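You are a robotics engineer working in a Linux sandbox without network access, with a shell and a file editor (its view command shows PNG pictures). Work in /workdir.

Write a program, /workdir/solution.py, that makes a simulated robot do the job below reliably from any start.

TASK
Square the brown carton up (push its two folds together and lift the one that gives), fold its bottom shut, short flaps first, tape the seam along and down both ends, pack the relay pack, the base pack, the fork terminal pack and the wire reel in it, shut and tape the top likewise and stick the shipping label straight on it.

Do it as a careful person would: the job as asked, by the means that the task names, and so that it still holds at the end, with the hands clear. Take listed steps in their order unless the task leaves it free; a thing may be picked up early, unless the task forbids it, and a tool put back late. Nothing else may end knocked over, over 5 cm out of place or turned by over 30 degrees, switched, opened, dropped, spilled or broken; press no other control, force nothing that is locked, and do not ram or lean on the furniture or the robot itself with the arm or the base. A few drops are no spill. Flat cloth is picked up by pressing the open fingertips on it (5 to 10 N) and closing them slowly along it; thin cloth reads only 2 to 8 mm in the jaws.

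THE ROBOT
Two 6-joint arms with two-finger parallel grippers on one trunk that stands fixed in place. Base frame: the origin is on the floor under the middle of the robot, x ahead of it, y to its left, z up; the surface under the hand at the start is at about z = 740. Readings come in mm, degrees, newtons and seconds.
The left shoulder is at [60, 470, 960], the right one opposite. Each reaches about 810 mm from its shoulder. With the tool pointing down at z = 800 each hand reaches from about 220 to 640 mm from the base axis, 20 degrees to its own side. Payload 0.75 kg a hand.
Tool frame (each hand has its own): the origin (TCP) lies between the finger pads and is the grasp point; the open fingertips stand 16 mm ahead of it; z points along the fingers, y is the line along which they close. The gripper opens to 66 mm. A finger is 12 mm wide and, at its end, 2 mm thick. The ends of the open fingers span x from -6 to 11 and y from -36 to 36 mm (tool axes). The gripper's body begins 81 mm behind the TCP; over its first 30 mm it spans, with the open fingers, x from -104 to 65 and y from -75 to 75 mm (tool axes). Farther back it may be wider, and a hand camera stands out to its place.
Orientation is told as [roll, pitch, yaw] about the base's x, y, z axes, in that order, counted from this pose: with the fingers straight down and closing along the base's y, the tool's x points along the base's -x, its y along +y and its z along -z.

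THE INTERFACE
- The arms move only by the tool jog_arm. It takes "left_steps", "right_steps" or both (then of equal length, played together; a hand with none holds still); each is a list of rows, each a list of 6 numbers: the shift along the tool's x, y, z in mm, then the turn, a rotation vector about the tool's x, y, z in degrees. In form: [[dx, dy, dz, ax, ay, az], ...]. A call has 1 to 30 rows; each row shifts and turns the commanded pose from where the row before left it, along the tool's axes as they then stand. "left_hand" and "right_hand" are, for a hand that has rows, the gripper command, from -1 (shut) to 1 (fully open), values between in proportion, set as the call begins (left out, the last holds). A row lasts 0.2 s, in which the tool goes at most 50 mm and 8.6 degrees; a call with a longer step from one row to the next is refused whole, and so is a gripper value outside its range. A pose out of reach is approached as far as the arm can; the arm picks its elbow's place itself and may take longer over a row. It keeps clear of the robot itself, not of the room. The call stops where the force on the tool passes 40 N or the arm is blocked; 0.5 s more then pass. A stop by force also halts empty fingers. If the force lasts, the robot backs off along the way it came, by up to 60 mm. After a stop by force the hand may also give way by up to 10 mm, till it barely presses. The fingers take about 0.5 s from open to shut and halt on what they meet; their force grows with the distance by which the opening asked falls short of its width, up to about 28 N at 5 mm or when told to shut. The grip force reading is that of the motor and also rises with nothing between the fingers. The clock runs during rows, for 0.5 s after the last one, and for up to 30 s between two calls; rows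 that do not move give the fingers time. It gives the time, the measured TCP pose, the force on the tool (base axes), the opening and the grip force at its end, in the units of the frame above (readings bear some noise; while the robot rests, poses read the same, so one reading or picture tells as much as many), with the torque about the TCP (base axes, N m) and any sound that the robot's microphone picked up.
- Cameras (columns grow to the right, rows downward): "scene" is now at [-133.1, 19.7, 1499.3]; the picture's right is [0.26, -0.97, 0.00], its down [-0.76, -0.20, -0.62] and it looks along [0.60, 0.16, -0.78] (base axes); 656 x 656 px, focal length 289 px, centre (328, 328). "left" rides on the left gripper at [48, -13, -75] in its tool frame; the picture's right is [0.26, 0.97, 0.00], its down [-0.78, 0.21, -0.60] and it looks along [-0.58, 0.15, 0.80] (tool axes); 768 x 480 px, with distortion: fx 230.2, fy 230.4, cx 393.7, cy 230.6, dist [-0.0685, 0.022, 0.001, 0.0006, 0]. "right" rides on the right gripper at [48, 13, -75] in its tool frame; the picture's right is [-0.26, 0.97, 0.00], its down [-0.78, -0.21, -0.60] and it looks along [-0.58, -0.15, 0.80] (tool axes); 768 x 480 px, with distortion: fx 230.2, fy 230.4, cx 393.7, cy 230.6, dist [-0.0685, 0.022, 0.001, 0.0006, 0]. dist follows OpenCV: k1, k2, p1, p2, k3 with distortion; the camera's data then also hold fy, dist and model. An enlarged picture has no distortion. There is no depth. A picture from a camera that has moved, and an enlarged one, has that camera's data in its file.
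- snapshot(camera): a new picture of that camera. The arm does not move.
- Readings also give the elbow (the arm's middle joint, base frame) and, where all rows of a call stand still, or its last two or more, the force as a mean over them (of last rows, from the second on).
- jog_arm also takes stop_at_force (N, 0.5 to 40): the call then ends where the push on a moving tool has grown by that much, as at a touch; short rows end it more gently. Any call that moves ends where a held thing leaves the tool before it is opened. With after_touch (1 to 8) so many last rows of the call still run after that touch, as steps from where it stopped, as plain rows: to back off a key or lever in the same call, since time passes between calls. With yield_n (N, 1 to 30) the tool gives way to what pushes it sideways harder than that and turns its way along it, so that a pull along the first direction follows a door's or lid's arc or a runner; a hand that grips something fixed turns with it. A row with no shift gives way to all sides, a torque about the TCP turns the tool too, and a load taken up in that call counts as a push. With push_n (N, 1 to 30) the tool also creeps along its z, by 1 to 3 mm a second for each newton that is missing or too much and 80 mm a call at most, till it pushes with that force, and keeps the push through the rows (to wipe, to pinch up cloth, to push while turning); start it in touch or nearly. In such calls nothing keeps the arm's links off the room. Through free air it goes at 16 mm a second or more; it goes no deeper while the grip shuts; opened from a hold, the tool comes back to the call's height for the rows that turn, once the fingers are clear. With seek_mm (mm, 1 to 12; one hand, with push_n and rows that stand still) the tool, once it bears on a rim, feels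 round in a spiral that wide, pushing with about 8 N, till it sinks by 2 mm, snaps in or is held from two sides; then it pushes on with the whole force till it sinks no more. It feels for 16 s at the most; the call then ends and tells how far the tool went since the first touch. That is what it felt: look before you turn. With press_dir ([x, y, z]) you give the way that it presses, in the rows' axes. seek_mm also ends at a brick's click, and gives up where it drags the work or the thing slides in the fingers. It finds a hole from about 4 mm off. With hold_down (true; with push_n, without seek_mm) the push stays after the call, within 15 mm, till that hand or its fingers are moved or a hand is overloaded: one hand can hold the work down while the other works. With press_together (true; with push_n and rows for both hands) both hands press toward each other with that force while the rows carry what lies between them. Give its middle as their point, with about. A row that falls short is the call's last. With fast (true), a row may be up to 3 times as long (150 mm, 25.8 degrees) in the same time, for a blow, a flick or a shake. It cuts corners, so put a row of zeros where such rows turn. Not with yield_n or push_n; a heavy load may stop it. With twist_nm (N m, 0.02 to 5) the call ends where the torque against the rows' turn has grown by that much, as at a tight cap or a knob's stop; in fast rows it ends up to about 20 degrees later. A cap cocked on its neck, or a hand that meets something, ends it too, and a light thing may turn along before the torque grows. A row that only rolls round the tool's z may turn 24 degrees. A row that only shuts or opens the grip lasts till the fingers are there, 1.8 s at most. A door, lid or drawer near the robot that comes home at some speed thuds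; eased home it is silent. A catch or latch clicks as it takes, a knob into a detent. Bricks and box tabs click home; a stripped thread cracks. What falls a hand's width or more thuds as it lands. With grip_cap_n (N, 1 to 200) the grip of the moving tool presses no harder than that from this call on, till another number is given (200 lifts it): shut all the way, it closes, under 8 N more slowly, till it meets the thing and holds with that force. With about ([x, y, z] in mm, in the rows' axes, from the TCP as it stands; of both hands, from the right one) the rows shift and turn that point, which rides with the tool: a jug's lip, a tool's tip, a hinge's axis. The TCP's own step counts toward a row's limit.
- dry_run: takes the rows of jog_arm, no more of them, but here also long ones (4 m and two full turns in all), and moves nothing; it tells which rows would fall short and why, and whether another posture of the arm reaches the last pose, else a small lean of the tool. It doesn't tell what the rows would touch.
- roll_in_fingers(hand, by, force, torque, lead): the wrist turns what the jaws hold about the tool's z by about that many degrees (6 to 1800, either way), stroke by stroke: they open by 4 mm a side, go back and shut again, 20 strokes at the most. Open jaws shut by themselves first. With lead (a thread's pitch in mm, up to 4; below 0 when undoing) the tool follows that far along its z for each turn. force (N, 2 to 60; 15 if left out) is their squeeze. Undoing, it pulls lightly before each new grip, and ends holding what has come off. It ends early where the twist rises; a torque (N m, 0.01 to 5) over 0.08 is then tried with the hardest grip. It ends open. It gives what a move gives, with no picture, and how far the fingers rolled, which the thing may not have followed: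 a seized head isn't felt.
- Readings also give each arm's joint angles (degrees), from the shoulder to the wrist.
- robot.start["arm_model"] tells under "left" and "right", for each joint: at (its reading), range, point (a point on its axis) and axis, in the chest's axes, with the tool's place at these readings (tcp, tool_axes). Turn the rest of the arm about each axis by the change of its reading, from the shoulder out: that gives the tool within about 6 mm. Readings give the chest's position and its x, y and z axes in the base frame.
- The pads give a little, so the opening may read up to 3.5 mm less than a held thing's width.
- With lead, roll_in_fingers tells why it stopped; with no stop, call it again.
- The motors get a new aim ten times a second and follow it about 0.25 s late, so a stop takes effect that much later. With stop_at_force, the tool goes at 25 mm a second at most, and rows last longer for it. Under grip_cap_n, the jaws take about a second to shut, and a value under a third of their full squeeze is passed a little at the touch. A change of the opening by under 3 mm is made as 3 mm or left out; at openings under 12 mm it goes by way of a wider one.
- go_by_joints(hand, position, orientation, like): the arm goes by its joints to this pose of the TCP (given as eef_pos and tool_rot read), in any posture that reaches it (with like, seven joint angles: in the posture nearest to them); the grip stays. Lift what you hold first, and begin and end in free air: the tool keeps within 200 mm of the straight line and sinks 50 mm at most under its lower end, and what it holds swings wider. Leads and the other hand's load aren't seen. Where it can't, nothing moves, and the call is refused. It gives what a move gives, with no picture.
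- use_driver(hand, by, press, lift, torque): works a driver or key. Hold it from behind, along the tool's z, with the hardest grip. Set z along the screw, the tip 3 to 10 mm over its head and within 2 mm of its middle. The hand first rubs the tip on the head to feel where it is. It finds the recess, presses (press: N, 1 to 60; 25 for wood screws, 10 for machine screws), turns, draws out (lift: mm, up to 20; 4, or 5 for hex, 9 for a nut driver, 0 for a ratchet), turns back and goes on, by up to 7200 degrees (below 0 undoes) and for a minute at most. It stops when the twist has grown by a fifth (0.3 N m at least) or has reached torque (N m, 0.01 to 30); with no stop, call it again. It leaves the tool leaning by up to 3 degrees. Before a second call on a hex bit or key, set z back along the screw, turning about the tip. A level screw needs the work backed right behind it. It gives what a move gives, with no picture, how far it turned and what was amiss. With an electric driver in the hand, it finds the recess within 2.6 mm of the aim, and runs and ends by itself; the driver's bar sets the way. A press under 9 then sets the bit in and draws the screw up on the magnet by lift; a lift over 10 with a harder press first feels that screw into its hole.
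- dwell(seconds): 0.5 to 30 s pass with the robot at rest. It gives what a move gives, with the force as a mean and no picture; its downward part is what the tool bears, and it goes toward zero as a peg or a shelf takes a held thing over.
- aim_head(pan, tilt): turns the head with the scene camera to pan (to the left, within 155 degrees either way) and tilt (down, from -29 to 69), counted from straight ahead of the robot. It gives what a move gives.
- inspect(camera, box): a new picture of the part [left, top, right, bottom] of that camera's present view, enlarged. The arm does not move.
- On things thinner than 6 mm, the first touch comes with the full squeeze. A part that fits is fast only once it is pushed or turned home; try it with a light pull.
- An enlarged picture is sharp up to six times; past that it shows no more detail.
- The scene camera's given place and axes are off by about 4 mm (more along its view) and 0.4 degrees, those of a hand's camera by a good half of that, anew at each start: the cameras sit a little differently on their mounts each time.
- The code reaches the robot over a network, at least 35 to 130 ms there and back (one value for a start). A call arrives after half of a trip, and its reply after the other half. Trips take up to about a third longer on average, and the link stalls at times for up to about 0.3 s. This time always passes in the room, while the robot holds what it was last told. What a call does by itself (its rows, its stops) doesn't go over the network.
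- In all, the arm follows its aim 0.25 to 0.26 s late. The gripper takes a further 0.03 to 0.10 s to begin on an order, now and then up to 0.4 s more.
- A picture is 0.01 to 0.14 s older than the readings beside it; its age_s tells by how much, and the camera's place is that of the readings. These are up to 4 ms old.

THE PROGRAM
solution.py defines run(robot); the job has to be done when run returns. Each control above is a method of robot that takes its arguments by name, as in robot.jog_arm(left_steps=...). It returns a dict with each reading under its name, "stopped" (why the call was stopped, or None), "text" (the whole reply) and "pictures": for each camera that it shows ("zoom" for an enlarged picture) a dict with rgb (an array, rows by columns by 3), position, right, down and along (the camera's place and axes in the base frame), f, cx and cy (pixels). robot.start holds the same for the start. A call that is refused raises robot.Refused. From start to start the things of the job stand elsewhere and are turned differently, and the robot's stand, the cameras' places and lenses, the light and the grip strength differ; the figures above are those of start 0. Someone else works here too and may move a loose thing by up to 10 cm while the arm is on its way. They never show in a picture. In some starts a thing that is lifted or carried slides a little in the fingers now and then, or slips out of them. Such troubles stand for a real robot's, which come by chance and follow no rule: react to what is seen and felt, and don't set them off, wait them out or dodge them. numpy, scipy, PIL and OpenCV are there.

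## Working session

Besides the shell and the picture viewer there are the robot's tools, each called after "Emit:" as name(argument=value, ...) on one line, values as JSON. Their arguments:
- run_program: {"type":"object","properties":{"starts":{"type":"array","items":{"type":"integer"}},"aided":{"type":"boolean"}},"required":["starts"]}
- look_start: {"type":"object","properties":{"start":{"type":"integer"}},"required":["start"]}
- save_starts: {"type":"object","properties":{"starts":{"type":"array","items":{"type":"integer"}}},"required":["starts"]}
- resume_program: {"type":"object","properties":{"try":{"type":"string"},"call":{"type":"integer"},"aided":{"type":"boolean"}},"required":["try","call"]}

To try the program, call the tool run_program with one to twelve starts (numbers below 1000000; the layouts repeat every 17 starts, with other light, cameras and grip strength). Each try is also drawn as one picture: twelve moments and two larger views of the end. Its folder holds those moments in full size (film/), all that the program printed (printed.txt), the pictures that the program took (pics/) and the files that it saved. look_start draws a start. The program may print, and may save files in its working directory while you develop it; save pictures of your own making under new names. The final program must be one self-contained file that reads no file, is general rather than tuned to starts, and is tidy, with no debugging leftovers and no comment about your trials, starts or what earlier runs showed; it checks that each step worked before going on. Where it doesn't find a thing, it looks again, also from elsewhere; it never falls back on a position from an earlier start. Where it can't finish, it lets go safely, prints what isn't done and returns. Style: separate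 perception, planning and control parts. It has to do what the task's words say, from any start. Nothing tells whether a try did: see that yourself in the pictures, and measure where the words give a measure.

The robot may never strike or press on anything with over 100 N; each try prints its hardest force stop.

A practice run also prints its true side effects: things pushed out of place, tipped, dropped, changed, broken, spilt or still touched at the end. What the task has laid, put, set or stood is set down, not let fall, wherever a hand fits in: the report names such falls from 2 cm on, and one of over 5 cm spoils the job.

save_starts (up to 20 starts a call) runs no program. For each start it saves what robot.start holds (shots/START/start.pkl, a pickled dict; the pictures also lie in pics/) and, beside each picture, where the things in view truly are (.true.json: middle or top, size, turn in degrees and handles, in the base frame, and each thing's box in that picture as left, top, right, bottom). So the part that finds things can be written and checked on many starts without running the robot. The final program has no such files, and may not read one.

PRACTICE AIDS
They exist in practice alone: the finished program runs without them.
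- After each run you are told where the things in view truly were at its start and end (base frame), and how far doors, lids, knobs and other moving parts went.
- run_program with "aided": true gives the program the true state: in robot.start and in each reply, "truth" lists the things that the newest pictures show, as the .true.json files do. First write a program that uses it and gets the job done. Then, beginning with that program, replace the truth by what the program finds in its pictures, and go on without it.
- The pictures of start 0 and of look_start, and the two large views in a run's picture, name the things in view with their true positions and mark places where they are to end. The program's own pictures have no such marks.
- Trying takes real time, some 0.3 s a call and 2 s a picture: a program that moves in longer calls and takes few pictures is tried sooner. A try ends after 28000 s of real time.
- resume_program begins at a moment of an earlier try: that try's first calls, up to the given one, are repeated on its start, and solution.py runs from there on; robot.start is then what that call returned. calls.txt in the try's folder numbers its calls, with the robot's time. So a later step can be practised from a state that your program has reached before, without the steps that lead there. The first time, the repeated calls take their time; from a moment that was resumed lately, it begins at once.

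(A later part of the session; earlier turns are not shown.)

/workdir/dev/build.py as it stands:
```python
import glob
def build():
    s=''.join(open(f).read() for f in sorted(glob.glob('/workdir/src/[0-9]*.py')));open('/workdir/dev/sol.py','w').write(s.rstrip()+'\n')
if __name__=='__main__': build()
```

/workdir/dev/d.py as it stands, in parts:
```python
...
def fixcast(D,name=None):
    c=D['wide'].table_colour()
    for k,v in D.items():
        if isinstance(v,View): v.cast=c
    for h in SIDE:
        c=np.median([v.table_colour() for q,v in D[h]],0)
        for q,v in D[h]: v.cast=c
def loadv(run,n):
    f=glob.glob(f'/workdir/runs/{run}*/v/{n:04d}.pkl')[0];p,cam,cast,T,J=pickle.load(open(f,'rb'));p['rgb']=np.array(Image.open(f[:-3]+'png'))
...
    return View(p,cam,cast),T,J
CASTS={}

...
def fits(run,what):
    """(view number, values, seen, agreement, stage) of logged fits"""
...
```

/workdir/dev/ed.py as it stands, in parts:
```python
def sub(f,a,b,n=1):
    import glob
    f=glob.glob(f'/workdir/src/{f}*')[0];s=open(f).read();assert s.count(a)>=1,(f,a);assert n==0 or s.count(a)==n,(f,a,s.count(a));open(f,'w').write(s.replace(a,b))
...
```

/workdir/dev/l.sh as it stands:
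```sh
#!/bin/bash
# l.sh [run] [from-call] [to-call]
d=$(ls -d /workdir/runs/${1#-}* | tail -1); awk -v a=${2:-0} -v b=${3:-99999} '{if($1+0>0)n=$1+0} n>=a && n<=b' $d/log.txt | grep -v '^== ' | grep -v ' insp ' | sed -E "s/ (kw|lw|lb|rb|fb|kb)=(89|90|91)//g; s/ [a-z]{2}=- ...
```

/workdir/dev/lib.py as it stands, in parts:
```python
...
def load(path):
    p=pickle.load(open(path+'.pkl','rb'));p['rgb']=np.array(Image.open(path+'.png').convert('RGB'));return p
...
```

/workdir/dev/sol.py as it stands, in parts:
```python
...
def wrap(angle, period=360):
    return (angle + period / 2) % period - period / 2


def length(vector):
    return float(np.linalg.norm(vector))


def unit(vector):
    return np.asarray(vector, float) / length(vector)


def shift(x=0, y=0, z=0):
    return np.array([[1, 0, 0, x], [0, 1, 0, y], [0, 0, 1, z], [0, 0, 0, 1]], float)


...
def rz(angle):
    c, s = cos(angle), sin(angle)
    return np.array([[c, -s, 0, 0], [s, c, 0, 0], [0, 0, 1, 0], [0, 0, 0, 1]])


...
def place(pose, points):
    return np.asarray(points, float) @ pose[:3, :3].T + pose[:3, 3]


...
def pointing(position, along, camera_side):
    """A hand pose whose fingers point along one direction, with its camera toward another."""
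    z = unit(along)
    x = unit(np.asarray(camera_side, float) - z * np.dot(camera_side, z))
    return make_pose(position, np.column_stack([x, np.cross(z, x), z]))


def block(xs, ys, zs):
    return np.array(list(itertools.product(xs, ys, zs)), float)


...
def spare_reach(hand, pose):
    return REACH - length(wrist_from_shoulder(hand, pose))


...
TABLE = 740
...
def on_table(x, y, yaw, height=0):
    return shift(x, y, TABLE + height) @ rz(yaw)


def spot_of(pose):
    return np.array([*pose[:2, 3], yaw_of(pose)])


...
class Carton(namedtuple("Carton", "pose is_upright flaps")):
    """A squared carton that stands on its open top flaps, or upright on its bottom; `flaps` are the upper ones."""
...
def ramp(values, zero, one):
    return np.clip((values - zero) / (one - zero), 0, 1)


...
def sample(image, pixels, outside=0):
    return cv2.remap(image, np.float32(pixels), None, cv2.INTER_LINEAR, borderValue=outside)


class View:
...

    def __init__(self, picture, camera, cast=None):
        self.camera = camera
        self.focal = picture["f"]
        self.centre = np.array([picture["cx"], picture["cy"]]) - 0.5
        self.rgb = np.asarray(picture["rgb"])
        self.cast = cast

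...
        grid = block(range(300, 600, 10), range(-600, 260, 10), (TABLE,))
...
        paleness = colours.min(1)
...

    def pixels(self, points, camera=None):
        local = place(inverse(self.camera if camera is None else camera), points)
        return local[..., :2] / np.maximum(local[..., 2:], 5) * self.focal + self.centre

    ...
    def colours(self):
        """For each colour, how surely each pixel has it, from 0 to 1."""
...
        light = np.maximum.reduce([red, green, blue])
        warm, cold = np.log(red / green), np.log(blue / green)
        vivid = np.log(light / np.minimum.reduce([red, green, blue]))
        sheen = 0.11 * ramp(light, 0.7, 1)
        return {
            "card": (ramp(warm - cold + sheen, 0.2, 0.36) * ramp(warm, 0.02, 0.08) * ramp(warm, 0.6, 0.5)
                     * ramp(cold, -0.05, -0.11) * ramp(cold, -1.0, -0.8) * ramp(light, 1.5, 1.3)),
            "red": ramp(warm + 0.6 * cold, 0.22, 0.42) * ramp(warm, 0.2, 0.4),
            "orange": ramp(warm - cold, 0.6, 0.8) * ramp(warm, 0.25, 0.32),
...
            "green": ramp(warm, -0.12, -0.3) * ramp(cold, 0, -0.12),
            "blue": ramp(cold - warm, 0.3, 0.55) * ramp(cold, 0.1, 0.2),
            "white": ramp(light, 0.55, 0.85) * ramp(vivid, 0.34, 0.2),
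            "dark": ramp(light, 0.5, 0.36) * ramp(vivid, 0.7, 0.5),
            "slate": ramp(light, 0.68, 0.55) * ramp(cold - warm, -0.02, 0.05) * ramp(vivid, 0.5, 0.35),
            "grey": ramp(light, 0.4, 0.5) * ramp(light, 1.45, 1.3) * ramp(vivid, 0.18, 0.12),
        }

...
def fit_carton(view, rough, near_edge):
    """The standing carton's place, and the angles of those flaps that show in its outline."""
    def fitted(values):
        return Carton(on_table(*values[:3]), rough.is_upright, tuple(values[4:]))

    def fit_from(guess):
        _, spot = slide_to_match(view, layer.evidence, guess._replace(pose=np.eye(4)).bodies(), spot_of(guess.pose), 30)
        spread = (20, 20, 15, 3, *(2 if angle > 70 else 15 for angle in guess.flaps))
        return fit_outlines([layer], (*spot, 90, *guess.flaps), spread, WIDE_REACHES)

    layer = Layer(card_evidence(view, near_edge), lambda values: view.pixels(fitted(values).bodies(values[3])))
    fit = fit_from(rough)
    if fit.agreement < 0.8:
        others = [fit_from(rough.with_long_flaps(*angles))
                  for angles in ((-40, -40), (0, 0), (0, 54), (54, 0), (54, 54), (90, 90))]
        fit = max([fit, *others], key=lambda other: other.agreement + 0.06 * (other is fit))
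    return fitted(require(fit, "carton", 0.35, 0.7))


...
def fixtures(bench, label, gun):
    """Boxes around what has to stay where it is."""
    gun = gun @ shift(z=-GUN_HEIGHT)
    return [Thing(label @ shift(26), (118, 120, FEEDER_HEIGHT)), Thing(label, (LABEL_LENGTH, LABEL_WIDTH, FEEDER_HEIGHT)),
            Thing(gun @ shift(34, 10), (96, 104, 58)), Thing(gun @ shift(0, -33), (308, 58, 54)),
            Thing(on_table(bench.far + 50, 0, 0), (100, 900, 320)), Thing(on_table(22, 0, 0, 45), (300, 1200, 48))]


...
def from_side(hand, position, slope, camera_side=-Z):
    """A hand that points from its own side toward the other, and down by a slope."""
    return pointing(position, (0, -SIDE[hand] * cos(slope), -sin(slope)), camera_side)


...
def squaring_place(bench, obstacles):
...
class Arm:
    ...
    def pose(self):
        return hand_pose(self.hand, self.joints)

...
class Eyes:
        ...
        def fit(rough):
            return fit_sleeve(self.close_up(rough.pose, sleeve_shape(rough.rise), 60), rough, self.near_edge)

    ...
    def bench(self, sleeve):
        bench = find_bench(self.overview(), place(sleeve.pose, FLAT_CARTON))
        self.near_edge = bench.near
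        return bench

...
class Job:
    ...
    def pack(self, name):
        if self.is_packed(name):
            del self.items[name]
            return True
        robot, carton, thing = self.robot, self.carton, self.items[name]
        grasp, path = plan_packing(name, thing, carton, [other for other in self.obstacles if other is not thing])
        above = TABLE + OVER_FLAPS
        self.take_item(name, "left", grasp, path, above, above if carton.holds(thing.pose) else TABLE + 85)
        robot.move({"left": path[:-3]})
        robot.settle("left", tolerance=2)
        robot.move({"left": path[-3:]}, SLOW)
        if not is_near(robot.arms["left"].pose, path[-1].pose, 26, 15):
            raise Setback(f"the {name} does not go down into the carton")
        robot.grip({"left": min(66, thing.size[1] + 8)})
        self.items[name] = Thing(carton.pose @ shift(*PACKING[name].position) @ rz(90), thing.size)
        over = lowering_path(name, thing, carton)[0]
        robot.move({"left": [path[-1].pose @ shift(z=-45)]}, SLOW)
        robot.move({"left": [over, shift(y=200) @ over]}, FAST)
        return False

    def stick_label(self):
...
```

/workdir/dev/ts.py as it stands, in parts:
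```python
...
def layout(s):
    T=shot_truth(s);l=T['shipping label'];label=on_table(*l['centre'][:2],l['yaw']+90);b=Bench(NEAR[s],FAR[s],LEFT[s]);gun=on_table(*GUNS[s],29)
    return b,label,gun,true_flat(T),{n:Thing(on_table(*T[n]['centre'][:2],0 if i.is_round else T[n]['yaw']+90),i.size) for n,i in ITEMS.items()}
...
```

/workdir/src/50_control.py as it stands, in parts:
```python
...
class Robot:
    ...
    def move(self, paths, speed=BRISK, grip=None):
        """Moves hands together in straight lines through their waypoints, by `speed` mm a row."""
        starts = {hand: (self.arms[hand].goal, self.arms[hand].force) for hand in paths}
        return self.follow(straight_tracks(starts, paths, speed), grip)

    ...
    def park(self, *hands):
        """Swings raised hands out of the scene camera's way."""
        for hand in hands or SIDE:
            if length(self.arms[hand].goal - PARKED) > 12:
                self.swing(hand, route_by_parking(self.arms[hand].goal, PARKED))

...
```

View /workdir/v/a.png

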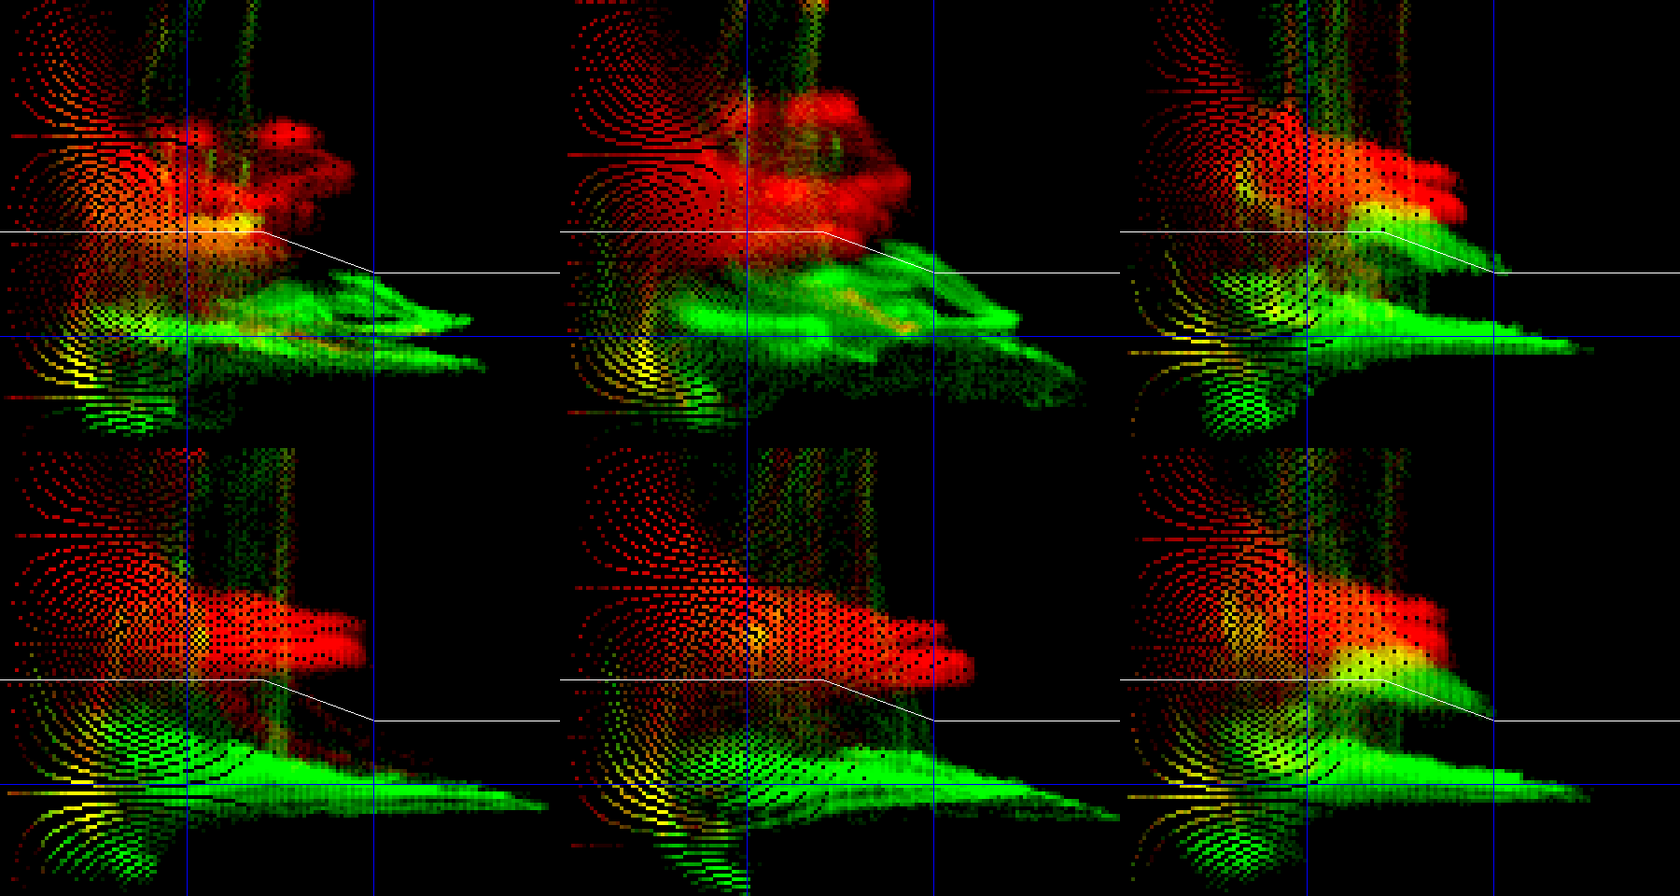

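```bash
cd /workdir/dev; cat ed.py; grep -n "table_colour\|\.cast" ../src/*.py; python3 - <<'E'
from ed import *
sub('30','''    """A picture with its camera's pose. `cast` is the colour in which that camera shows the grey table."""''','''    """A picture with its camera's pose. `cast` holds the colours in which that camera shows the grey table."""''')
sub('30','''    def table_colour(self):
        grid = block(range(300, 600, 10), range(-600, 260, 10), (TABLE,))
        colours = sample(self.rgb, self.pixels(grid)[None])[0]
        paleness = colours.min(1)
        return np.median(colours[paleness >= np.percentile(paleness[paleness > 0], 70)], axis=0)
''','''    def table_colours(self):
        """The table in shade and in full light, brought to one brightness. Sunlight is warmer than shade."""
        grid = block(range(300, 600, 10), range(-600, 260, 10), (TABLE,))
        colours = sample(cv2.blur(np.float32(self.rgb), (5, 5)), self.pixels(grid)[None])[0]
        paleness = colours.min(1)
        lit = np.median(colours[paleness >= np.percentile(paleness[paleness > 0], 70)], axis=0)
        bare = colours[paleness > 0.65 * lit.min()]
        warmth = bare[:, 0] / bare[:, 2]
        cool = bare[warmth <= np.median(warmth)]
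        return np.array([np.median(cool / cool[:, 1:2], axis=0) * lit[1], lit])
''')
sub('30','''        cast = self.table_colour() if self.cast is None else self.cast
        red, green, blue = np.moveaxis(np.float32((cv2.GaussianBlur(self.rgb, (0, 0), 0.8) + 3.0) / cast), -1, 0)
''','''        shaded, lit = self.table_colours() if self.cast is None else self.cast
        rgb = cv2.GaussianBlur(self.rgb, (0, 0), 0.8) + np.float32(3)
        cast = shaded + (lit - shaded) * ramp(rgb[..., :1] / lit[0], 0.75, 0.9)
        red, green, blue = np.moveaxis(np.float32(rgb / cast), -1, 0)
''')
sub('30','''            "yellow": ramp(cold, -0.5, -0.9) * ramp(warm, 0.42, 0.34) * ramp(warm, -0.1, 0),''','''            "yellow": ramp(cold, -0.5, -0.9) * ramp(warm, 0.42, 0.34) * ramp(warm, -0.1, 0) * ramp(light, 0.17, 0.25),''')
sub('50','table_colour()','table_colours()',2)
E
python3 - <<'E'
s=open('/workdir/dev/d.py').read()
s=s.replace("p['rgb']=np.array(Image.open(f[:-3]+'png'));return View(p,cam,cast),T,J","""p['rgb']=np.array(Image.open(f[:-3]+'png'))
    if cast is not None and np.ndim(cast)==1:
        r=os.path.dirname(f)
        if r not in CASTS:
            g=sorted(glob.glob(r+'/*.pkl'))[0];q,c0,*_=pickle.load(open(g,'rb'));q['rgb']=np.array(Image.open(g[:-3]+'png'));CASTS[r]=View(q,c0).table_colours()
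        cast=np.array([cast*(1 if os.environ.get('OLD') or cam[2,3]<1300 else CASTS[r][0]/CASTS[r][1]),cast])
    return View(p,cam,cast),T,J
CASTS={}""")
open('/workdir/dev/d.py','w').write(s)
E
cat > tcar.py <<'E'
from d import *
import sol
last=[None]
def req(fit,*a,**k): last[0]=fit;return fit.values
sol.require=req
rng=np.random.default_rng(0)
for run in sys.argv[1:]:
    R=[];near=pickle.load(open(sorted(glob.glob(f'/workdir/runs/{run}/ck_*.pkl'),key=os.path.getsize)[-1],'rb'))[0].bench.near
    for n,val,s,a,st in fits(run,'carton'):
        v,T,J=loadv(run,n);t=T['brown carton']
        if st<5: continue
        if a<.8: val[4:]=0
        up=t['centre'][2]<820;W=on_table(*t['centre'][:2],wrap(t['yaw'],180));P=min((W@shift(y=k*76.5) for k in (1,-1)),key=lambda P:length(P[:2,3]-val[:2]))
        c=Carton(P@shift(*rng.normal(0,6,2))@rz(rng.normal(0,2)),up,tuple(np.round(val[4:]/9)*9))
        f=fit_carton(v,c,near);e=length(f.pose[:2,3]-P[:2,3]);R.append((last[0].seen,last[0].agreement,e))
        if last[0].seen<.35 or last[0].agreement<.8 or e>9: print('  ',run,n,st,np.round(last[0].values),np.round(R[-1],2))
    R=np.array(R);print(run,len(R),'min',R.min(0)[:2],'med',np.median(R,0),'maxerr',R[:,2].max().round(1),'shade',np.log(v.cast[0]/v.cast[1]))
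E
(OLD=1 python3 tcar.py 105_start141 105_start143 105_start140 105_start130 | grep -v '^  ') & python3 tcar.py 105_start141 105_start143 105_start140 105_start130 > /tmp/new; wait; cat /tmp/new
```

```text
def sub(f,a,b,n=1):
    import glob
    f=glob.glob(f'/workdir/src/{f}*')[0];s=open(f).read();assert s.count(a)>=1,(f,a);assert n==0 or s.count(a)==n,(f,a,s.count(a));open(f,'w').write(s.replace(a,b))
def put(f,name,text):
    """replace a top-level def or a method"""
    import glob,re
    f=glob.glob(f'/workdir/src/{f}*')[0];s=open(f).read();m=re.search(rf'^( *)def {name}\(',s,re.M);assert m,name;ind=len(m[1])
    L=s[m.start():].split('\n');k=1
    while k<len(L) and (not L[k].strip() or len(L[k])-len(L[k].lstrip())>ind): k+=1
    while not L[k-1].strip(): k-=1
    open(f,'w').write(s[:m.start()]+text.strip('\n')+'\n'+'\n'.join(L[k:]))
def add(f,text,method=False):
    import glob
    f=glob.glob(f'/workdir/src/{f}*')[0];s=open(f).read().rstrip('\n');open(f,'w').write(s+('\n\n' if method else '\n\n\n')+text.strip('\n')+'\n\n\n')
../src/30_perception.py:32:        self.cast = cast
../src/30_perception.py:34:    def table_colour(self):
../src/30_perception.py:56:        cast = self.table_colour() if self.cast is None else self.cast
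../src/50_control.py:108:        self.lenses["scene"].cast = self.lenses["scene"].table_colour()
../src/50_control.py:114:            self.lenses[hand].cast = np.median([view.table_colour() for name, _, view in sightings if name == hand], 0)
../src/50_control.py:140:        return View(reply["pictures"]["zoom"], camera, lens.cast)
105_start141 28 min [0.24 0.5 ] med [0.3  0.86 8.7 ] maxerr 10.4 shade [0. 0. 0.]
105_start143 28 min [0.17 0.49] med [0.25 0.86 2.23] maxerr 69.4 shade [0. 0. 0.]
105_start140 32 min [0.51 0.87] med [0.67 0.99 6.96] maxerr 9.3 shade [0. 0. 0.]
105_start130 31 min [0.44 0.84] med [0.66 0.99 4.2 ] maxerr 6.0 shade [0. 0. 0.]
   105_start141 296 6 [341. -57. -21.  89.  90.  -1.  90.  -2.] [0.74 0.99 9.37]
   105_start141 297 7 [341. -57. -21.  89.  90.  -1.  90.  -2.] [0.74 0.99 9.36]
   105_start141 371 8 [345. -59. -21.  90.  90.  89.  90.  89.] [0.71 0.88 9.05]
   105_start141 374 9 [344. -59. -21.  90.  90.  89.  90.  89.] [0.7  0.87 9.04]
   105_start141 394 9 [327.   1.  -3.  90.  -0.   2.   0.   1.] [0.56 0.99 9.43]
   105_start141 402 10 [327.   1.  -3.  90.  -0.   2.   0.   1.] [0.53 0.99 9.34]
   105_start141 404 10 [327.   1.  -3.  90.  -0.   1.   0.   1.] [0.53 0.99 9.25]
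   105_start141 420 10 [327.   1.  -3.  90.  -0.   2.   0.   1.] [0.53 0.99 9.45]
   105_start141 422 10 [327.   1.  -3.  90.  -0.   2.   0.   1.] [0.53 0.99 9.49]
   105_start141 430 10 [327.   1.  -3.  90.  -0.   2.   0.   1.] [0.51 0.99 9.43]
   105_start141 432 10 [327.   1.  -3.  90.  -0.   1.   0.   1.] [0.52 0.99 9.3 ]
   105_start141 440 10 [327.   1.  -3.  90.  -0.   2.  -8.   1.] [0.52 0.98 9.51]
   105_start141 442 10 [327.   1.  -3.  90.  -0.   2.   0.   1.] [0.5  0.99 9.54]
105_start141 28 min [0.47 0.87] med [0.53 0.99 8.6 ] maxerr 9.5 shade [-0.03  0.    0.03]
105_start143 28 min [0.42 0.86] med [0.47 0.98 1.81] maxerr 2.4 shade [-0.03  0.    0.02]
   105_start140 492 15 [368. -53. -21.  92.  -1. -41.   0. -42.] [0.72 0.94 9.3 ]
   105_start140 493 16 [368. -53. -21.  92.  -1. -41.   0. -42.] [0.71 0.94 9.27]
105_start140 32 min [0.5  0.87] med [0.67 0.99 6.97] maxerr 9.3 shade [-0.  0.  0.]
105_start130 31 min [0.44 0.84] med [0.66 1.   4.24] maxerr 5.9 shade [-0.    0.    0.01]
```

```bash
cd /workdir; python3 - <<'E'
import sys;sys.path.insert(0,'dev')
from ed import *
sub('35','"carton", 0.35, 0.7','"carton", 0.25, 0.7')
sub('60','''        robot.move({"left": [over, shift(y=200) @ over]}, FAST)
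''','''        robot.move({"left": [over, shift(y=200) @ over]}, FAST)
        robot.park()
''')
E
bash dev/l.sh 105_start141 205 264 | cut -c1-190; bash dev/l.sh 105_start142 136 176 | cut -c1-190
```

```text
209 t415 jog_ carry_between_hands:2066  l[352 137 105] o66 r[ 344 -133  104] o66 C[343  -8 742] y-92 t0 kw=93 lw=93
210 t416 jog_ carry_between_hands:2067  l[353 135 105] o66 r[ 346 -132  105] o66 C[343  -8 742] y-92 t0 kw=93 lw=93
211 t423 jog_ carry_between_hands:2068  l[352  95 249] o66 r[ 351 -134  250] o66 C[255 -23 940] y-92 t61
212 t428 jog_ carry_between_hands:2068  l[350  95 125] o66 r[ 351 -135  126] o66 C[240 -22 866] y-92 t90
213 t431 jog_ carry_between_hands:2070  l[351 130 214] o66 r[ 352 -170  218] o66 C[241 -22 866] y-92 t90
   fit carton [322.3 -18.7 -91.6  90.2  -0.1  42.2   0.4   0. ] 0.54 0.77
   fit lying carton [370.5 -21.1  -1.6  90.4] 0.38 0.51
   fit lying carton [370.5 -20.9  -1.6  90.3] 0.38 0.50
218 t435 aim_ square_up:2006  C[241 -22 866] y-92 t90
219 t435 snap square_up:2006  C[241 -22 866] y-92 t90 taken
   fit lying carton [369.6 -19.   -1.7  90.3] 0.37 0.59
   fit lying carton [369.3 -29.5  -1.2 101.8] 0.31 0.44
223 t438 aim_ square_up:2006  C[241 -22 866] y-92 t90
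224 t438 snap square_up:2006  C[241 -22 866] y-92 t90 taken
225 t439 jog_ back_off:1910  l[351 130 215] o66 C[241 -22 866] y-92 t90
226 t441 jog_ back_off:1910  l[352 154 298] o66 C[241 -22 866] y-92 t90
229 t448 jog_ back_off:1910  r[ 353 -170  218] o66 C[241 -22 866] y-92 t90
230 t450 jog_ back_off:1910  r[ 352 -195  302] o66 C[241 -22 866] y-92 t90
   fit lying carton [370.4 -24.8  -1.4 100. ] 0.34 0.47
   fit lying carton [370.4 -24.8  -1.4 100. ] 0.34 0.47
236 t457 aim_ square_up:2006  C[241 -22 866] y-92 t90
237 t457 snap square_up:2006  C[241 -22 866] y-92 t90 taken
   fit lying carton [369.6 -18.9  -1.7  90.2] 0.35 0.60
   fit lying carton [369.5 -24.4  -1.4  99.8] 0.29 0.40
241 t460 aim_ square_up:2006  C[241 -22 866] y-92 t90
242 t460 snap square_up:2006  C[241 -22 866] y-92 t90 taken
   fit lying carton [370.4 -24.7  -1.4 100. ] 0.34 0.47
   fit lying carton [370.5 -21.   -1.7  90.3] 0.37 0.51
246 t462 aim_ square_up:2006  C[241 -22 866] y-92 t90
247 t462 snap square_up:2006  C[241 -22 866] y-92 t90 taken
   fit lying carton [369.6 -19.   -1.7  90.2] 0.36 0.61
   fit lying carton [369.4 -25.3  -1.2 100. ] 0.28 0.39
251 t465 aim_ square_up:2006  C[241 -22 866] y-92 t90
252 t465 snap square_up:2006  C[241 -22 866] y-92 t90 taken
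   fit lying carton [370.3 -24.7  -1.4 100. ] 0.35 0.48
   fit lying carton [370.4 -21.   -1.6  90.4] 0.37 0.52
256 t468 aim_ square_up:2006  C[241 -22 866] y-92 t90
257 t468 snap square_up:2006  C[241 -22 866] y-92 t90 taken
   fit lying carton [369.7 -18.9  -1.7  90.1] 0.36 0.62
   fit lying carton [369.5 -23.8  -1.4  99.5] 0.30 0.42
261 t470 aim_ square_up:2006  C[241 -22 866] y-92 t90
262 t470 snap square_up:2006  C[241 -22 866] y-92 t90 taken
SETBACK the lying carton is not seen as expected
   fit carton [322.5 -18.7 -91.6  90.2  -0.1  15.4   0.3   0. ] 0.57 0.87
   fit carton [322.4 -19.1 -91.6  89.9   0.   15.4   0.    0. ] 0.57 0.90
   fit reel [589.  249.1  -2.1] 1.00 1.00
   fit lying carton [ 498.7 -221.5  -29.7    2.1] 0.92 1.00
139 t253 jog_ draw_carton_in:1998  r[ 463 -287   36] o66 C[ 497 -224  742] y-120 t0
140 t254 jog_ draw_carton_in:1999  r[ 463 -288   15] o66 C[ 497 -224  742] y-120 t0
141 t256 jog_ draw_carton_in:1999  r[ 463 -287   15] o66 C[ 497 -224  742] y-120 t0
142 t262 jog_ draw_carton_in:2000  r[ 371 -151   15] o66 C[ 432 -100  742] y-125 t0
143 t266 jog_ draw_carton_in:2000  r[380 -83  40] o66 C[447 -50 742] y-128 t0
144 t269 jog_ draw_carton_in:2001  r[380 -85 152] o66 C[447 -50 742] y-128 t0
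   fit lying carton [384.7 -24.3  -9.5   2.1] 0.05 0.08
   fit lying carton [449.1 -46.7 -38.2   2.1] 0.63 1.00
149 t274 jog_ draw_carton_in:1998  r[ 405 -106   35] o66 C[447 -50 742] y-128 t0
150 t276 jog_ draw_carton_in:1999  r[ 406 -105   16] o66 C[448 -49 742] y-128 t0
151 t277 jog_ draw_carton_in:1999  r[ 406 -105   15] o66 C[448 -49 742] y-128 t0
152 t284 jog_ draw_carton_in:2000  r[387 -89  36] o66 C[430 -46 742] y-132 t0
153 t285 jog_ draw_carton_in:2000  r[386 -87  39] o66 C[430 -46 742] y-132 t0
154 t288 jog_ draw_carton_in:2001  r[384 -87 153] o66 C[430 -46 742] y-132 t0
   fit lying carton [357.1 -23.5  -5.4   2.1] 0.05 0.08
   fit lying carton [432.3 -43.4 -42.1   2.1] 0.58 1.00
159 t293 jog_ draw_carton_in:1998  r[ 383 -100   34] o66 C[430 -46 742] y-132 t0
160 t295 jog_ draw_carton_in:1999  r[384 -99  16] o66 C[430 -46 742] y-132 t0
161 t296 jog_ draw_carton_in:1999  r[385 -97  16] o66 C[431 -45 742] y-132 t0
162 t303 jog_ draw_carton_in:2000  r[385 -89  39] o66 C[428 -51 742] y-133 t0
163 t304 jog_ draw_carton_in:2000  r[384 -88  40] o66 C[428 -51 742] y-133 t0
164 t307 jog_ draw_carton_in:2001  r[383 -87 152] o66 C[428 -51 742] y-133 t0
   fit lying carton [352.1 -26.7  -6.    2.2] 0.05 0.09
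   fit lying carton [429.4 -48.4 -43.3   2.1] 0.53 1.00
169 t312 jog_ draw_carton_in:1998  r[ 380 -103   35] o66 C[428 -51 742] y-133 t0
170 t314 jog_ draw_carton_in:1999  r[ 380 -103   16] o66 C[428 -51 742] y-133 t0
171 t316 jog_ draw_carton_in:1999  r[ 381 -102   15] o66 C[428 -50 742] y-133 t0
172 t322 jog_ draw_carton_in:2000  r[386 -89  39] o66 C[430 -53 742] y-134 t0
173 t323 jog_ draw_carton_in:2000  r[386 -87  40] o66 C[430 -53 742] y-134 t0
174 t326 jog_ draw_carton_in:2001  r[383 -88 152] o66 C[430 -53 742] y-134 t0
   fit lying carton [351.4 -31.4  -5.9   2.2] 0.05 0.09
```

```bash
cd /workdir; cat src/44_carton.py; grep -n "def squaring_place" -B30 -A16 src/48_places.py
```

```text
# ----------------------------------------------------------------------------------------------
# Planning: handling the carton
# ----------------------------------------------------------------------------------------------

ROLLING_HEIGHT, SQUEEZE = 250, 8
HANDS_APART = -10
AJAR = 14


def steps(first, last, most):
    return np.linspace(first, last, max(1, math.ceil(abs(last - first) / most)) + 1)


def from_side(hand, position, slope, camera_side=-Z):
    """A hand that points from its own side toward the other, and down by a slope."""
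    return pointing(position, (0, -SIDE[hand] * cos(slope), -sin(slope)), camera_side)


def dragging_paths(way, errors):
    """Open fingertips press on the flat carton and pull against the table's friction; two hands also turn it truly."""
    touches = {"right": from_side("right", (0, -190, 10), 75), "left": from_side("left", (0, 50, 9), 70)}
    if spare_reach("left", way[0] @ touches["left"]) < 0:
        touches = {"right": from_side("right", (0, -75, 9), 75)}
    paths = {}
    for hand in touches:
        touch = shift(z=errors[hand]) @ touches[hand]
        path = [way[0] @ shift(z=25) @ touch, Press(way[0] @ touch, -7 * Z)]
        for start, end in itertools.pairwise(pose @ touch for pose in way):
            travel = (end - start)[:3, 3]
            path += [Press(pose, 3.5 * travel / (length(travel) + 2) - 7 * Z) for pose in (start, end)]
        paths[hand] = path + [way[-1] @ shift(z=25) @ touch]
    return paths


def fold_point(rise, radius):
    """A point on the way of the fold that gives, in the lying carton's frame."""
    return np.array([0, -HALF_LENGTH - radius * cos(rise), CARD + radius * sin(rise)])


def pushing_folds(sleeve, rise, push, out=0, up=0):
    """Both hands with the narrow sides of their fingers against the folds.

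    A flat carton only gives where the push passes from its upper layer to its lower one,
    so the left fingers lean back a little from their fold while the right ones overhang theirs.
    """
    across, slope = sleeve[:3, 1], np.interp(rise, (25, 55), (77, 42))
    poses = {"left": from_side("left", (0, HALF_LENGTH + 7 + out, 9 * cos(slope) + up), slope),
             "right": from_side("right", fold_point(rise, 151) + (0, -7 - out, up - 8), 90, -Y)}
    forces = {"left": -0.8 * push * across - 3 * Z * (not up),
              "right": push * (across * cos(rise / 3) - Z * sin(rise / 3)) - 2 * Z * (not up and rise < 5)}
    return {hand: Press(sleeve @ poses[hand], forces[hand]) for hand in SIDE}


def closing_in_paths(sleeve):
    return by_hand([pushing_folds(*sleeve, push, out, up)
                    for push, out, up in ((0, 18, 36), (0, 12, 5), (0, 9, 0), (0, 2, 0), (6, 0, 0))])


def lifting_paths(sleeve, first):
    return by_hand([pushing_folds(sleeve, rise, np.interp(rise, (AJAR, 30, 78), (14, 11, 3)))
                    for rise in steps(first, 78, 10)])


def astride_fold(sleeve, rise, radius=144):
    """The right hand with its fingers on either side of the lifted fold."""
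    return sleeve @ from_side("right", fold_point(rise, radius), max(32, 15 + 0.4 * rise), -X)


def raising_path(sleeve, first, last):
    """Near upright the hand bears down, so that the carton does not slide away."""
    return [Press(astride_fold(sleeve, rise), sleeve[:3, 1] * np.interp(rise, (40, 90), (4, 0))
                  - Z * np.interp(rise, (70, 88, 106, 120, 135), (0, 11, 11, 7, 4))) for rise in steps(first, last, 10)]


def squeezing(frame, half_gap, roll, slope, toe, force):
    """Both hands' open fingertips on opposite walls, rolled about the line between them and toed in on one tip."""
    half_gap += 30 * abs(sin(slope * abs(sin(roll)) - toe))
    return {hand: Press(frame @ shift(y=side * half_gap) @ rx(side * slope) @ ry(roll) @ rz(side * toe)
                        @ from_side(hand, (0, 0, 0), 0), -side * force * frame[:3, 1]) for hand, side in SIDE.items()}


def by_hand(stages):
    return {hand: [stage[hand] for stage in stages] for hand in stages[0]}


def part_of(paths, first, last=None):
    return {hand: path[first:last] for hand, path in paths.items()}


def rolling_paths(start, goal, half_gap, rolls, slope, toe=0):
    """The hands come in, squeeze the carton between them, roll it in the air, set it down and go off."""
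    high = shift(z=TABLE + ROLLING_HEIGHT - goal[2, 3]) @ goal

    def stage(frame, up, roll, slope, out=0, force=0):
        return squeezing(frame @ shift(z=up), half_gap + out, roll, slope, toe, force)

    coming = [stage(start, 90, rolls[0], slope, 25), stage(start, 0, rolls[0], slope, 14)]
    carrying = [(start, 0, rolls[0], slope), (start, 85, rolls[0], 0), *((high, 0, roll, 0) for roll in steps(*rolls, 45)),
                (goal, 25, rolls[1], 10), (goal, -3, rolls[1], 12)]
    rolling = [stage(*carrying[0]), *(stage(*place, force=SQUEEZE) for place in carrying)]
    going = [stage(goal, up, rolls[1], 12 + up / 8, out) for out, up in ((0, -3), (16, 3), (35, 90))]
    return by_hand(coming), by_hand(rolling), by_hand(going)


def standing_up_paths(sleeve, goal):
    """The lower fingertips bear on the middle of the short walls; the upper ones keep the carton from folding up."""
    start = sleeve.pose @ shift(*sleeve_middle(sleeve.rise)[:3, 3]) @ shift(z=27)
    return rolling_paths(start, goal.middle @ rz(90) @ shift(27), HALF_LENGTH + CARD + 1, (-90, 0), 13, 3)


def turning_over_paths(carton, goal):
    return rolling_paths(carton.middle @ shift(z=-24), goal.middle @ shift(z=24), HALF_WIDTH + CARD + 1, (-158, 22), 11)


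def short_flap_paths(rim):
    """Both hands push the short flaps in and sink astride the end walls, which bends the flaps far past level."""
    way = ((-52, 95), (-52, 56), (4, 42), (2, 10), (4, -32))
    return {hand: [rim @ from_side(hand, (side * (inward - HALF_LENGTH - CARD / 2), -side * 16, up - SHORT_HINGE_DROP), 77)
                   for inward, up in way] for hand, side in SIDE.items()}


def short_flap_bend(rim, pose, opening):
    """How far a hand astride an end wall has its flap bent."""
    return 90 + bearing(rim[2, 3] - SHORT_HINGE_DROP + CARD - pose[2, 3], opening - CARD)


def long_flap_pinches(is_crosswise):
    """The hands in the frames of their long flaps. On a crosswise carton they keep to their own ends."""
    if is_crosswise:
        return {"left": pointing((-50, 0, 44), (0.55, 0, -1), -X), "right": pointing((50, 0, 44), (-0.1, 0, -1), X)}
    return dict.fromkeys(SIDE, pointing((0, 0, 44), -Z, -X))


def carrying_paths(carton, goal):
    """Each hand takes a long flap by its edge; they carry the carton to its goal, and bend the flaps as it asks."""
    is_crosswise = abs(yaw_of(carton.pose)) > 45
    pinches = long_flap_pinches(is_crosswise)
    first, last = np.minimum([carton.long_flaps, goal.long_flaps], 0 if is_crosswise else HANDS_APART)

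    def stage(spot, angles, up=0, back=0):
        rim = carton._replace(pose=on_table(*spot)).rim
        return {hand: rim @ shift(0, side * (HALF_WIDTH + CARD / 2), up) @ rx(side * angle) @ shift(z=back) @ pinches[hand]
                for (hand, side), angle in zip(SIDE.items(), angles)}

    start, end = spot_of(carton.pose), spot_of(goal.pose)
    carrying = [stage(spot, first, 16) for spot in np.linspace(start, end, 8) if length(end - start) > 1]
    bending = [stage(end, angles, -2) for angles in np.linspace(first, last, 6)]
    return by_hand([stage(start, first, back=55), stage(start, first), *carrying, *bending, stage(end, last, back=55)])


def on_long_flap(rim, hand, angle, radius, off, slope, camera_side=-Z):
    """A hand that stands off the outer face of its long flap, at a radius from the hinge."""
    inward, up = radius * sin(angle) - off * cos(angle), radius * cos(angle) + off * sin(angle)
    return rim @ from_side(hand, (0, SIDE[hand] * (HALF_WIDTH + CARD / 2 - inward), up), slope, camera_side)


def long_flap_paths(carton):
    """The right hand folds its flap against the left one as a prop, then clamps that edge while the left one folds."""
    rim, across = carton.rim, carton.rim[:3, 1]
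    is_creased = carton.long_flaps[0] > 30
    left_start, right_start = np.minimum(carton.long_flaps, (0, 35))
    prop = -10 if is_creased else 20
    left = functools.partial(on_long_flap, rim, "left")

    def right(angle, off=2):
        return on_long_flap(rim, "right", angle, 52 + angle / 15, off, 50 + angle / 5, -X) @ shift(y=-33)

    def push(angle):
        return CREASE_FORCE * cos(angle) * across

    def weight(angle):
        return -CREASE_FORCE * max(0, sin(angle)) * Z

    stages = [(left(left_start / 2, 95, 60 - left_start / 2, 25), right(right_start, 30) @ shift(z=-90)),
              (left(left_start / 2, prop + 10, 30 - left_start / 2, 25), right(right_start, 20)),
              (left(left_start, prop, 5, 25), right(right_start, 4))]
    stages += [(Press(left(min(0, left_start + 0.7 * (angle - right_start)), prop, 4, 25), -push(angle)),
                Press(right(angle), push(angle) + weight(angle))) for angle in steps(right_start, 90, 15)]
    clamp = Press(right(90), -8 * Z)
    stages += [(left(left_start / 2, radius, 25, 25), clamp) for radius in (prop, 62)]
    if not is_creased:
        stages += [(left(left_start / 2, 62, 6, 25), clamp)]
        stages += [(Press(left(angle, 62 + angle / 10, 4 + angle / 12, 25 + angle / 9), weight(angle) - push(0.8 * angle)),
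                    Press(right(90), push(0.8 * angle) - 8 * Z)) for angle in steps(0, 88, 15)]
    return {hand: list(path) for hand, path in zip(SIDE, zip(*stages))}


def holding_path(rim):
    """The left hand follows its creased flap's edge down with its pads, and ends across the seam on both flaps."""
    def on_edge(angle, up):
        return on_long_flap(rim @ shift(-52), "left", 90, FLAP * sin(angle) + angle / 6, FLAP * cos(angle) + up,
                            27 - angle / 10)

    return [shift(*rim[:3, 0] * 30) @ on_edge(32, 22), on_edge(35, 16),
            *(Press(on_edge(angle, 10), -np.interp(angle, (40, 60, 80), (0, 2, 4)) * Z) for angle in range(40, 81, 10)),
            Press(on_edge(90, 12), -12 * Z)]


8-
9-def hand_poses(*paths_by_hand):
10-    return [(hand, pose) for paths in paths_by_hand for hand, path in paths.items() for pose in poses_along(path, 40)]
11-
12-
13-def swept(poses, below=math.inf):
14-    cloud = np.vstack([place(pose, hand_cloud(50)) for _, pose in poses])
15-    return cloud[cloud[:, 2] < TABLE + below]
16-
17-
18-def best_place(wish, leeway, clouds, obstacles, poses=(), reserved=()):
19-    """The place near a wished one where work that is planned about the origin has room and is in reach.
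20-
21-    The work may pass through `reserved` space, but the carton is not to be left standing in it.
22-    """
23-    cloud = np.unique(np.round(np.vstack(clouds) / 6), axis=0) * 6
24-    pairs = [(cloud, thing) for thing in obstacles] + [(CARTON_CLOUD, thing) for thing in reserved]
25-    least, best = math.inf, None
26-    for offset in sorted(block(*leeway), key=lambda offset: length(offset * (1.5, 1, 3))):
27-        cost, there = length(offset * (1.5, 1, 3)), on_table(*wish + offset, -TABLE)
28-        if cost > least:
29-            break
30-        cost += max([0, *(-spare_reach(hand, there @ pose) for hand, pose in poses)])
31-        for points, thing in pairs:
32-            cost += max(0, 22 - clearance([there], points, [thing])) ** 2 / 4 if cost < least else 0
33-        if cost < least:
34-            least, best = cost, there @ ORIGIN
35-    return best
36-
37-
38:def squaring_place(bench, obstacles):
39-    lying = place(ORIGIN, np.vstack([lattice((-128, 128), (-262, 112), (8, 8)), lattice((-128, 128), (-245, 113), (70, 70))]))
40-    overbent = place(ORIGIN @ shift(y=HALF_LENGTH) @ rx(180 - WALL_OVERBEND), lattice((-126, 126), (0, 150), (0, 0)))
41-    coming, _, _ = standing_up_paths(Sleeve(ORIGIN, 82), Carton(ORIGIN, False, OPEN))
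42-    hands = swept(hand_poses(closing_in_paths(Sleeve(ORIGIN, FLAT_RISE)), lifting_paths(ORIGIN, 40), coming), 100)
43-    return best_place((bench.near + 115, -10, 0), (range(-40, 21, 10), range(-80, 41, 10), [0]),
44-                      [lying, overbent, hands], obstacles)
45-
46-
47-def standing_place(bench, obstacles):
48-    """A place with room for the carton to be turned round."""
49-    turning = place(ORIGIN, drum(0, 0, math.hypot(HALF_LENGTH, HALF_WIDTH) + 4, (0, 35, 70), 36))
50-    return best_place((bench.near + 100, -20, -90), (range(-16, 17, 8), range(-30, 31, 10), [0]), [turning], obstacles)
51-
52-
53-def room_for_hand(pose):
54-    """Boxes around the half open fingers and the gripper's body."""
```

```bash
cd /workdir; grep -n "def dragging_way" -A22 src/*.py | cut -d- -f3- ; grep -n "def spare_reach" -A12 src/*.py| cut -d- -f3-; grep -n "def pointing" -A8 src/*.py| cut -d- -f3-; grep -n "SHOULDER" src/*.py | head; cat dev/fake.py; cat dev/g.py
```

```text
src/42_room.py:136:def dragging_way(start, goal, obstacles):
    """The flat carton's way to its place, by the detour that keeps it clearest of other things."""
    cloud = lattice((-127, 127), (-261, 111), (8, 8))
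    first, last = (np.r_[pose[:2, 3], yaw_of(pose)] for pose in (start, goal))
    ways = [[start, on_table(*(first + (last - first) * shares)), goal]
            for shares in itertools.product((0.5, 1, 0), (0.5, 0.2, 0.8), (0.5, 1, 0))]
    return max(ways, key=lambda way: sum(min(0, clearance([pose], cloud, obstacles) - 15) for pose in poses_along(way)))


src/10_geometry.py:180:def spare_reach(hand, pose):
    return REACH - length(wrist_from_shoulder(hand, pose))


def within_reach(hand, pose):
    """The pose, leaned about its fingertips toward the shoulder as far as is needed to reach it."""
    if spare_reach(hand, pose) >= 0:
        return pose
    tips = pose[:3, 3] - SHOULDER[hand]
    allowed = (tips @ tips + HAND_LENGTH ** 2 - REACH ** 2) / (2 * HAND_LENGTH * length(tips))
    if allowed > 1:
        raise Setback(f"a place is beyond the reach of the {hand} hand")
    local = pose[:3, :3].T @ unit(tips)
src/10_geometry.py:105:def pointing(position, along, camera_side):
    """A hand pose whose fingers point along one direction, with its camera toward another."""
    z = unit(along)
    x = unit(np.asarray(camera_side, float) - z * np.dot(camera_side, z))
    return make_pose(position, np.column_stack([x, np.cross(z, x), z]))


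def block(xs, ys, zs):
    return np.array(list(itertools.product(xs, ys, zs)), float)
src/10_geometry.py:132:SHOULDER = {hand: np.array([60.0, 470 * side, 960]) for hand, side in SIDE.items()}
src/10_geometry.py:148:    links = [shift(*SHOULDER[hand]) @ rz(q[0]), ry(q[1]), shift(ELBOW_OFFSET, 0, UPPER_ARM) @ ry(q[2]),
src/10_geometry.py:177:    return pose[:3, 3] - HAND_LENGTH * pose[:3, 2] - SHOULDER[hand]
src/10_geometry.py:188:    tips = pose[:3, 3] - SHOULDER[hand]
"""kinematic dry run of the whole job on all layouts"""
from ts import *
import traceback
from multiprocessing import Pool
def one(s):
    b,label,gun,flat,items=layout(s);log={};cur=['']
    class L: start=pickle.load(open(f'/workdir/shots/{s}/start.pkl','rb'))
    job=Job(L);R=job.robot;E=job.eyes;R.mounts['scene']=shift(-133,0,1499)
    def where():
        f=sys._getframe()
        while not isinstance(f.f_locals.get('self'),Job): f=f.f_back
        return f'{cur[0]}.{f.f_code.co_name}:{f.f_lineno}'
    def note(k,v): k=where()+k;log[k]=min(log.get(k,99),round(v))
    def check(h,j):
        P=hand_pose(h,j);c=clearance([P],hand_cloud(40),job.fixed[:2]+job.fixed[4:])
        if c<8 and 'label' not in where(): note(h[0]+' clr',c)
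    def follow(tracks,grip=None,starts=None,**o):
        for h,w in (grip or {}).items():
            R.arms[h].opening=max(w,21 if R.arms[h].is_holding else 3)
            if w: R.arms[h].unload()
        for h,t in tracks.items():
            a=R.arms[h];J=np.array([a.goal]+[j for j,_ in t]);a.goal,a.force=t[-1];a.read_joints=a.goal
            if sys._getframe(1).f_code.co_name=='move' and np.abs(J[:,4]).min()<9: note(h[0]+' q5',np.abs(J[:,4]).min())
            m=min(map(joint_margin,J))
            if m<10: note(h[0]+' lim',m)
            for j in J[::3]: check(h,j)
        return 'rip'
    def swing(h,route,splits=2):
        a=R.arms[h]
        for j in route:
            for k in np.linspace(a.goal,j,8): check(h,k)
            a.goal=a.read_joints=j;a.force=np.zeros(3)
    def take(h,*a,**k): R.arms[h].taken_at=R.arms[h].goal
    R.feel_down=lambda h,z:0;R.follow,R.swing,R.take,R.wait=follow,swing,take,lambda s:0
    for a in R.arms.values(): a.goal=a.read_joints=PARKED
    job.bench,job.label,job.gun,job.sleeve,job.items=b,label,gun,Sleeve(flat,2),items
    E.item=lambda n,g,c,e:Thing(e,ITEMS[n].size);E.sleeve=E.carton=E.lying_gun=E.fed_label=lambda e:e;E.close_up=E.view_of=lambda *a:0;E.is_label_fed=lambda l:False;E.is_item_at=lambda *a:True;job.gun_home=gun
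    sol.fit_held_gun=lambda v,r:r;sol.has_given=lambda *a:1;sol.tape_gaps=lambda *a:0;sol.fit_stuck_label=lambda v,c:c.rim@LABEL_PLACE
    o=''
    for i,(name,step,n) in enumerate(job.steps()):
        if not i: continue
        cur[0]=i
        try:
            for job.attempt in range(n):
                if step(): break
            else: o+=f' EXHAUSTED {name}'
        except Setback as e: o+=f' FAIL {name}: {e} '+' '.join(f'{f.name}:{f.lineno}' for f in traceback.extract_tb(e.__traceback__)[1:3]);break
    return f'{s}{o} '+' | '.join(f'{k}={v}' for k,v in log.items())
if __name__=='__main__':
    for r in Pool(4).imap(one,[int(a) for a in sys.argv[1:]] or range(17)): print(r[:420])
from d import *
def job_at(run,n):
    ks=sorted(int(f.split('ck_')[1][:-4]) for f in glob.glob(f'/workdir/runs/{run}/ck_*.pkl'));k=max(x for x in ks if x<=n)
    return pickle.load(open(f'/workdir/runs/{run}/ck_{k}.pkl','rb'))[0]
```

```bash
cd /workdir/dev; cat > t1.py <<'E'
from ts import *
def leaning(hand,pos,slope):
    d=unit((pos-SHOULDER[hand])*(1,1,0));return pointing(pos,d*cos(slope)-Z*sin(slope),-Z)
for s in range(17):
    b,label,gun,flat,items=layout(s);goal=squaring_place(b,fixtures(b,label,gun))
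    print(s,np.int32(spot_of(flat)),np.int32(spot_of(goal)),'old',int(spare_reach('left',flat@from_side('left',(0,50,9),70))),[int(spare_reach('left',leaning('left',place(flat,p),sl))) for p,sl in (((0,50,9),70),((-30,70,9),60),((-30,70,9),50),((-90,80,9),45))])
E
python3 t1.py; cd ..; for r in runs/105_*; do echo $r $(awk '/checkpoint [0-9]+ 2$/{f=1} /checkpoint [0-9]+ 3$/{f=0} f&&/fit lying/&&$NF>0.7' $r/log.txt | sed 's/.*\[//;s/\].*//' | awk '{printf "(%d %d %d) ",$1,$2,$3}') $(grep "draw_carton_in:2001" $r/log.txt | awk '{print ($0 ~ / l\[/)?"2":"1"}'); done
```

```text
0 [360 -84  23] [333 -10   0] old 80 [80, 136, 165, 187]
1 [ 414 -167   12] [321 -10   0] old -24 [-20, 41, 70, 107]
2 [ 449 -225    0] [381 -10   0] old -103 [-91, -25, 3, 53]
3 [ 379 -163   12] [375 -10   0] old -2 [0, 60, 90, 123]
4 [ 413 -236   -9] [379 -10   0] old -105 [-88, -20, 8, 63]
5 [ 370 -149   28] [335 -10   0] old 19 [19, 71, 100, 115]
6 [ 496 -224  -29] [379 -10   0] old -182 [-136, -66, -37, 33]
7 [ 324 -124    2] [343 -10   0] old 50 [57, 120, 149, 190]
8 [ 480 -287   29] [385 -10   0] old -154 [-154, -101, -71, -53]
9 [ 319 -131    5] [333 -10   0] old 49 [54, 116, 145, 182]
10 [474 -15  -6] [371 -10   0] old 27 [56, 126, 155, 217]
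11 [ 382 -163    2] [319 -90   0] old -12 [-4, 60, 89, 134]
12 [ 361 -249    9] [321 -10   0] old -72 [-69, -9, 20, 53]
13 [ 449 -175    0] [377 -10   0] old -62 [-49, 17, 46, 97]
14 [ 361 -291   26] [331 -10   0] old -107 [-107, -57, -27, -14]
15 [ 399 -175    0] [325 -10   0] old -34 [-23, 42, 71, 119]
16 [ 352 -179   -3] [313 -10   0] old -16 [-6, 59, 88, 135]
runs/105_start105 (380 -161 12) (350 -24 17) (386 -4 -4) (371 -12 2) 1 2 2
runs/105_start110 (485 -283 29) (377 -125 36) (389 -34 -3) 1 2
runs/105_start111 (320 -132 5) (337 -6 -1) 2
runs/105_start122 (377 -162 11) (373 -30 5) (386 -8 -2) 1 2
runs/105_start130 (384 -159 2) (339 -104 0) (313 -78 0) 1 2
runs/105_start131 (357 -255 8) (317 -54 14) (325 -8 -3) 1 2
runs/105_start136 (364 -89 22) (340 -9 -1) 2
runs/105_start140 (412 -233 -8) (403 -50 -16) (376 -10 0) 1 2
runs/105_start141 (378 -142 27) (342 -45 0) (343 -10 0) 2 2
runs/105_start142 (498 -221 -29) (449 -46 -38) (432 -43 -42) (429 -48 -43) (432 -50 -44) (432 -52 -44) (433 -53 -45) 1 1 1 1 1 1 1
runs/105_start143 (327 -123 1) (342 -8 -1) 2
runs/105_start145 (317 -132 5) (336 -6 -1) 2
```

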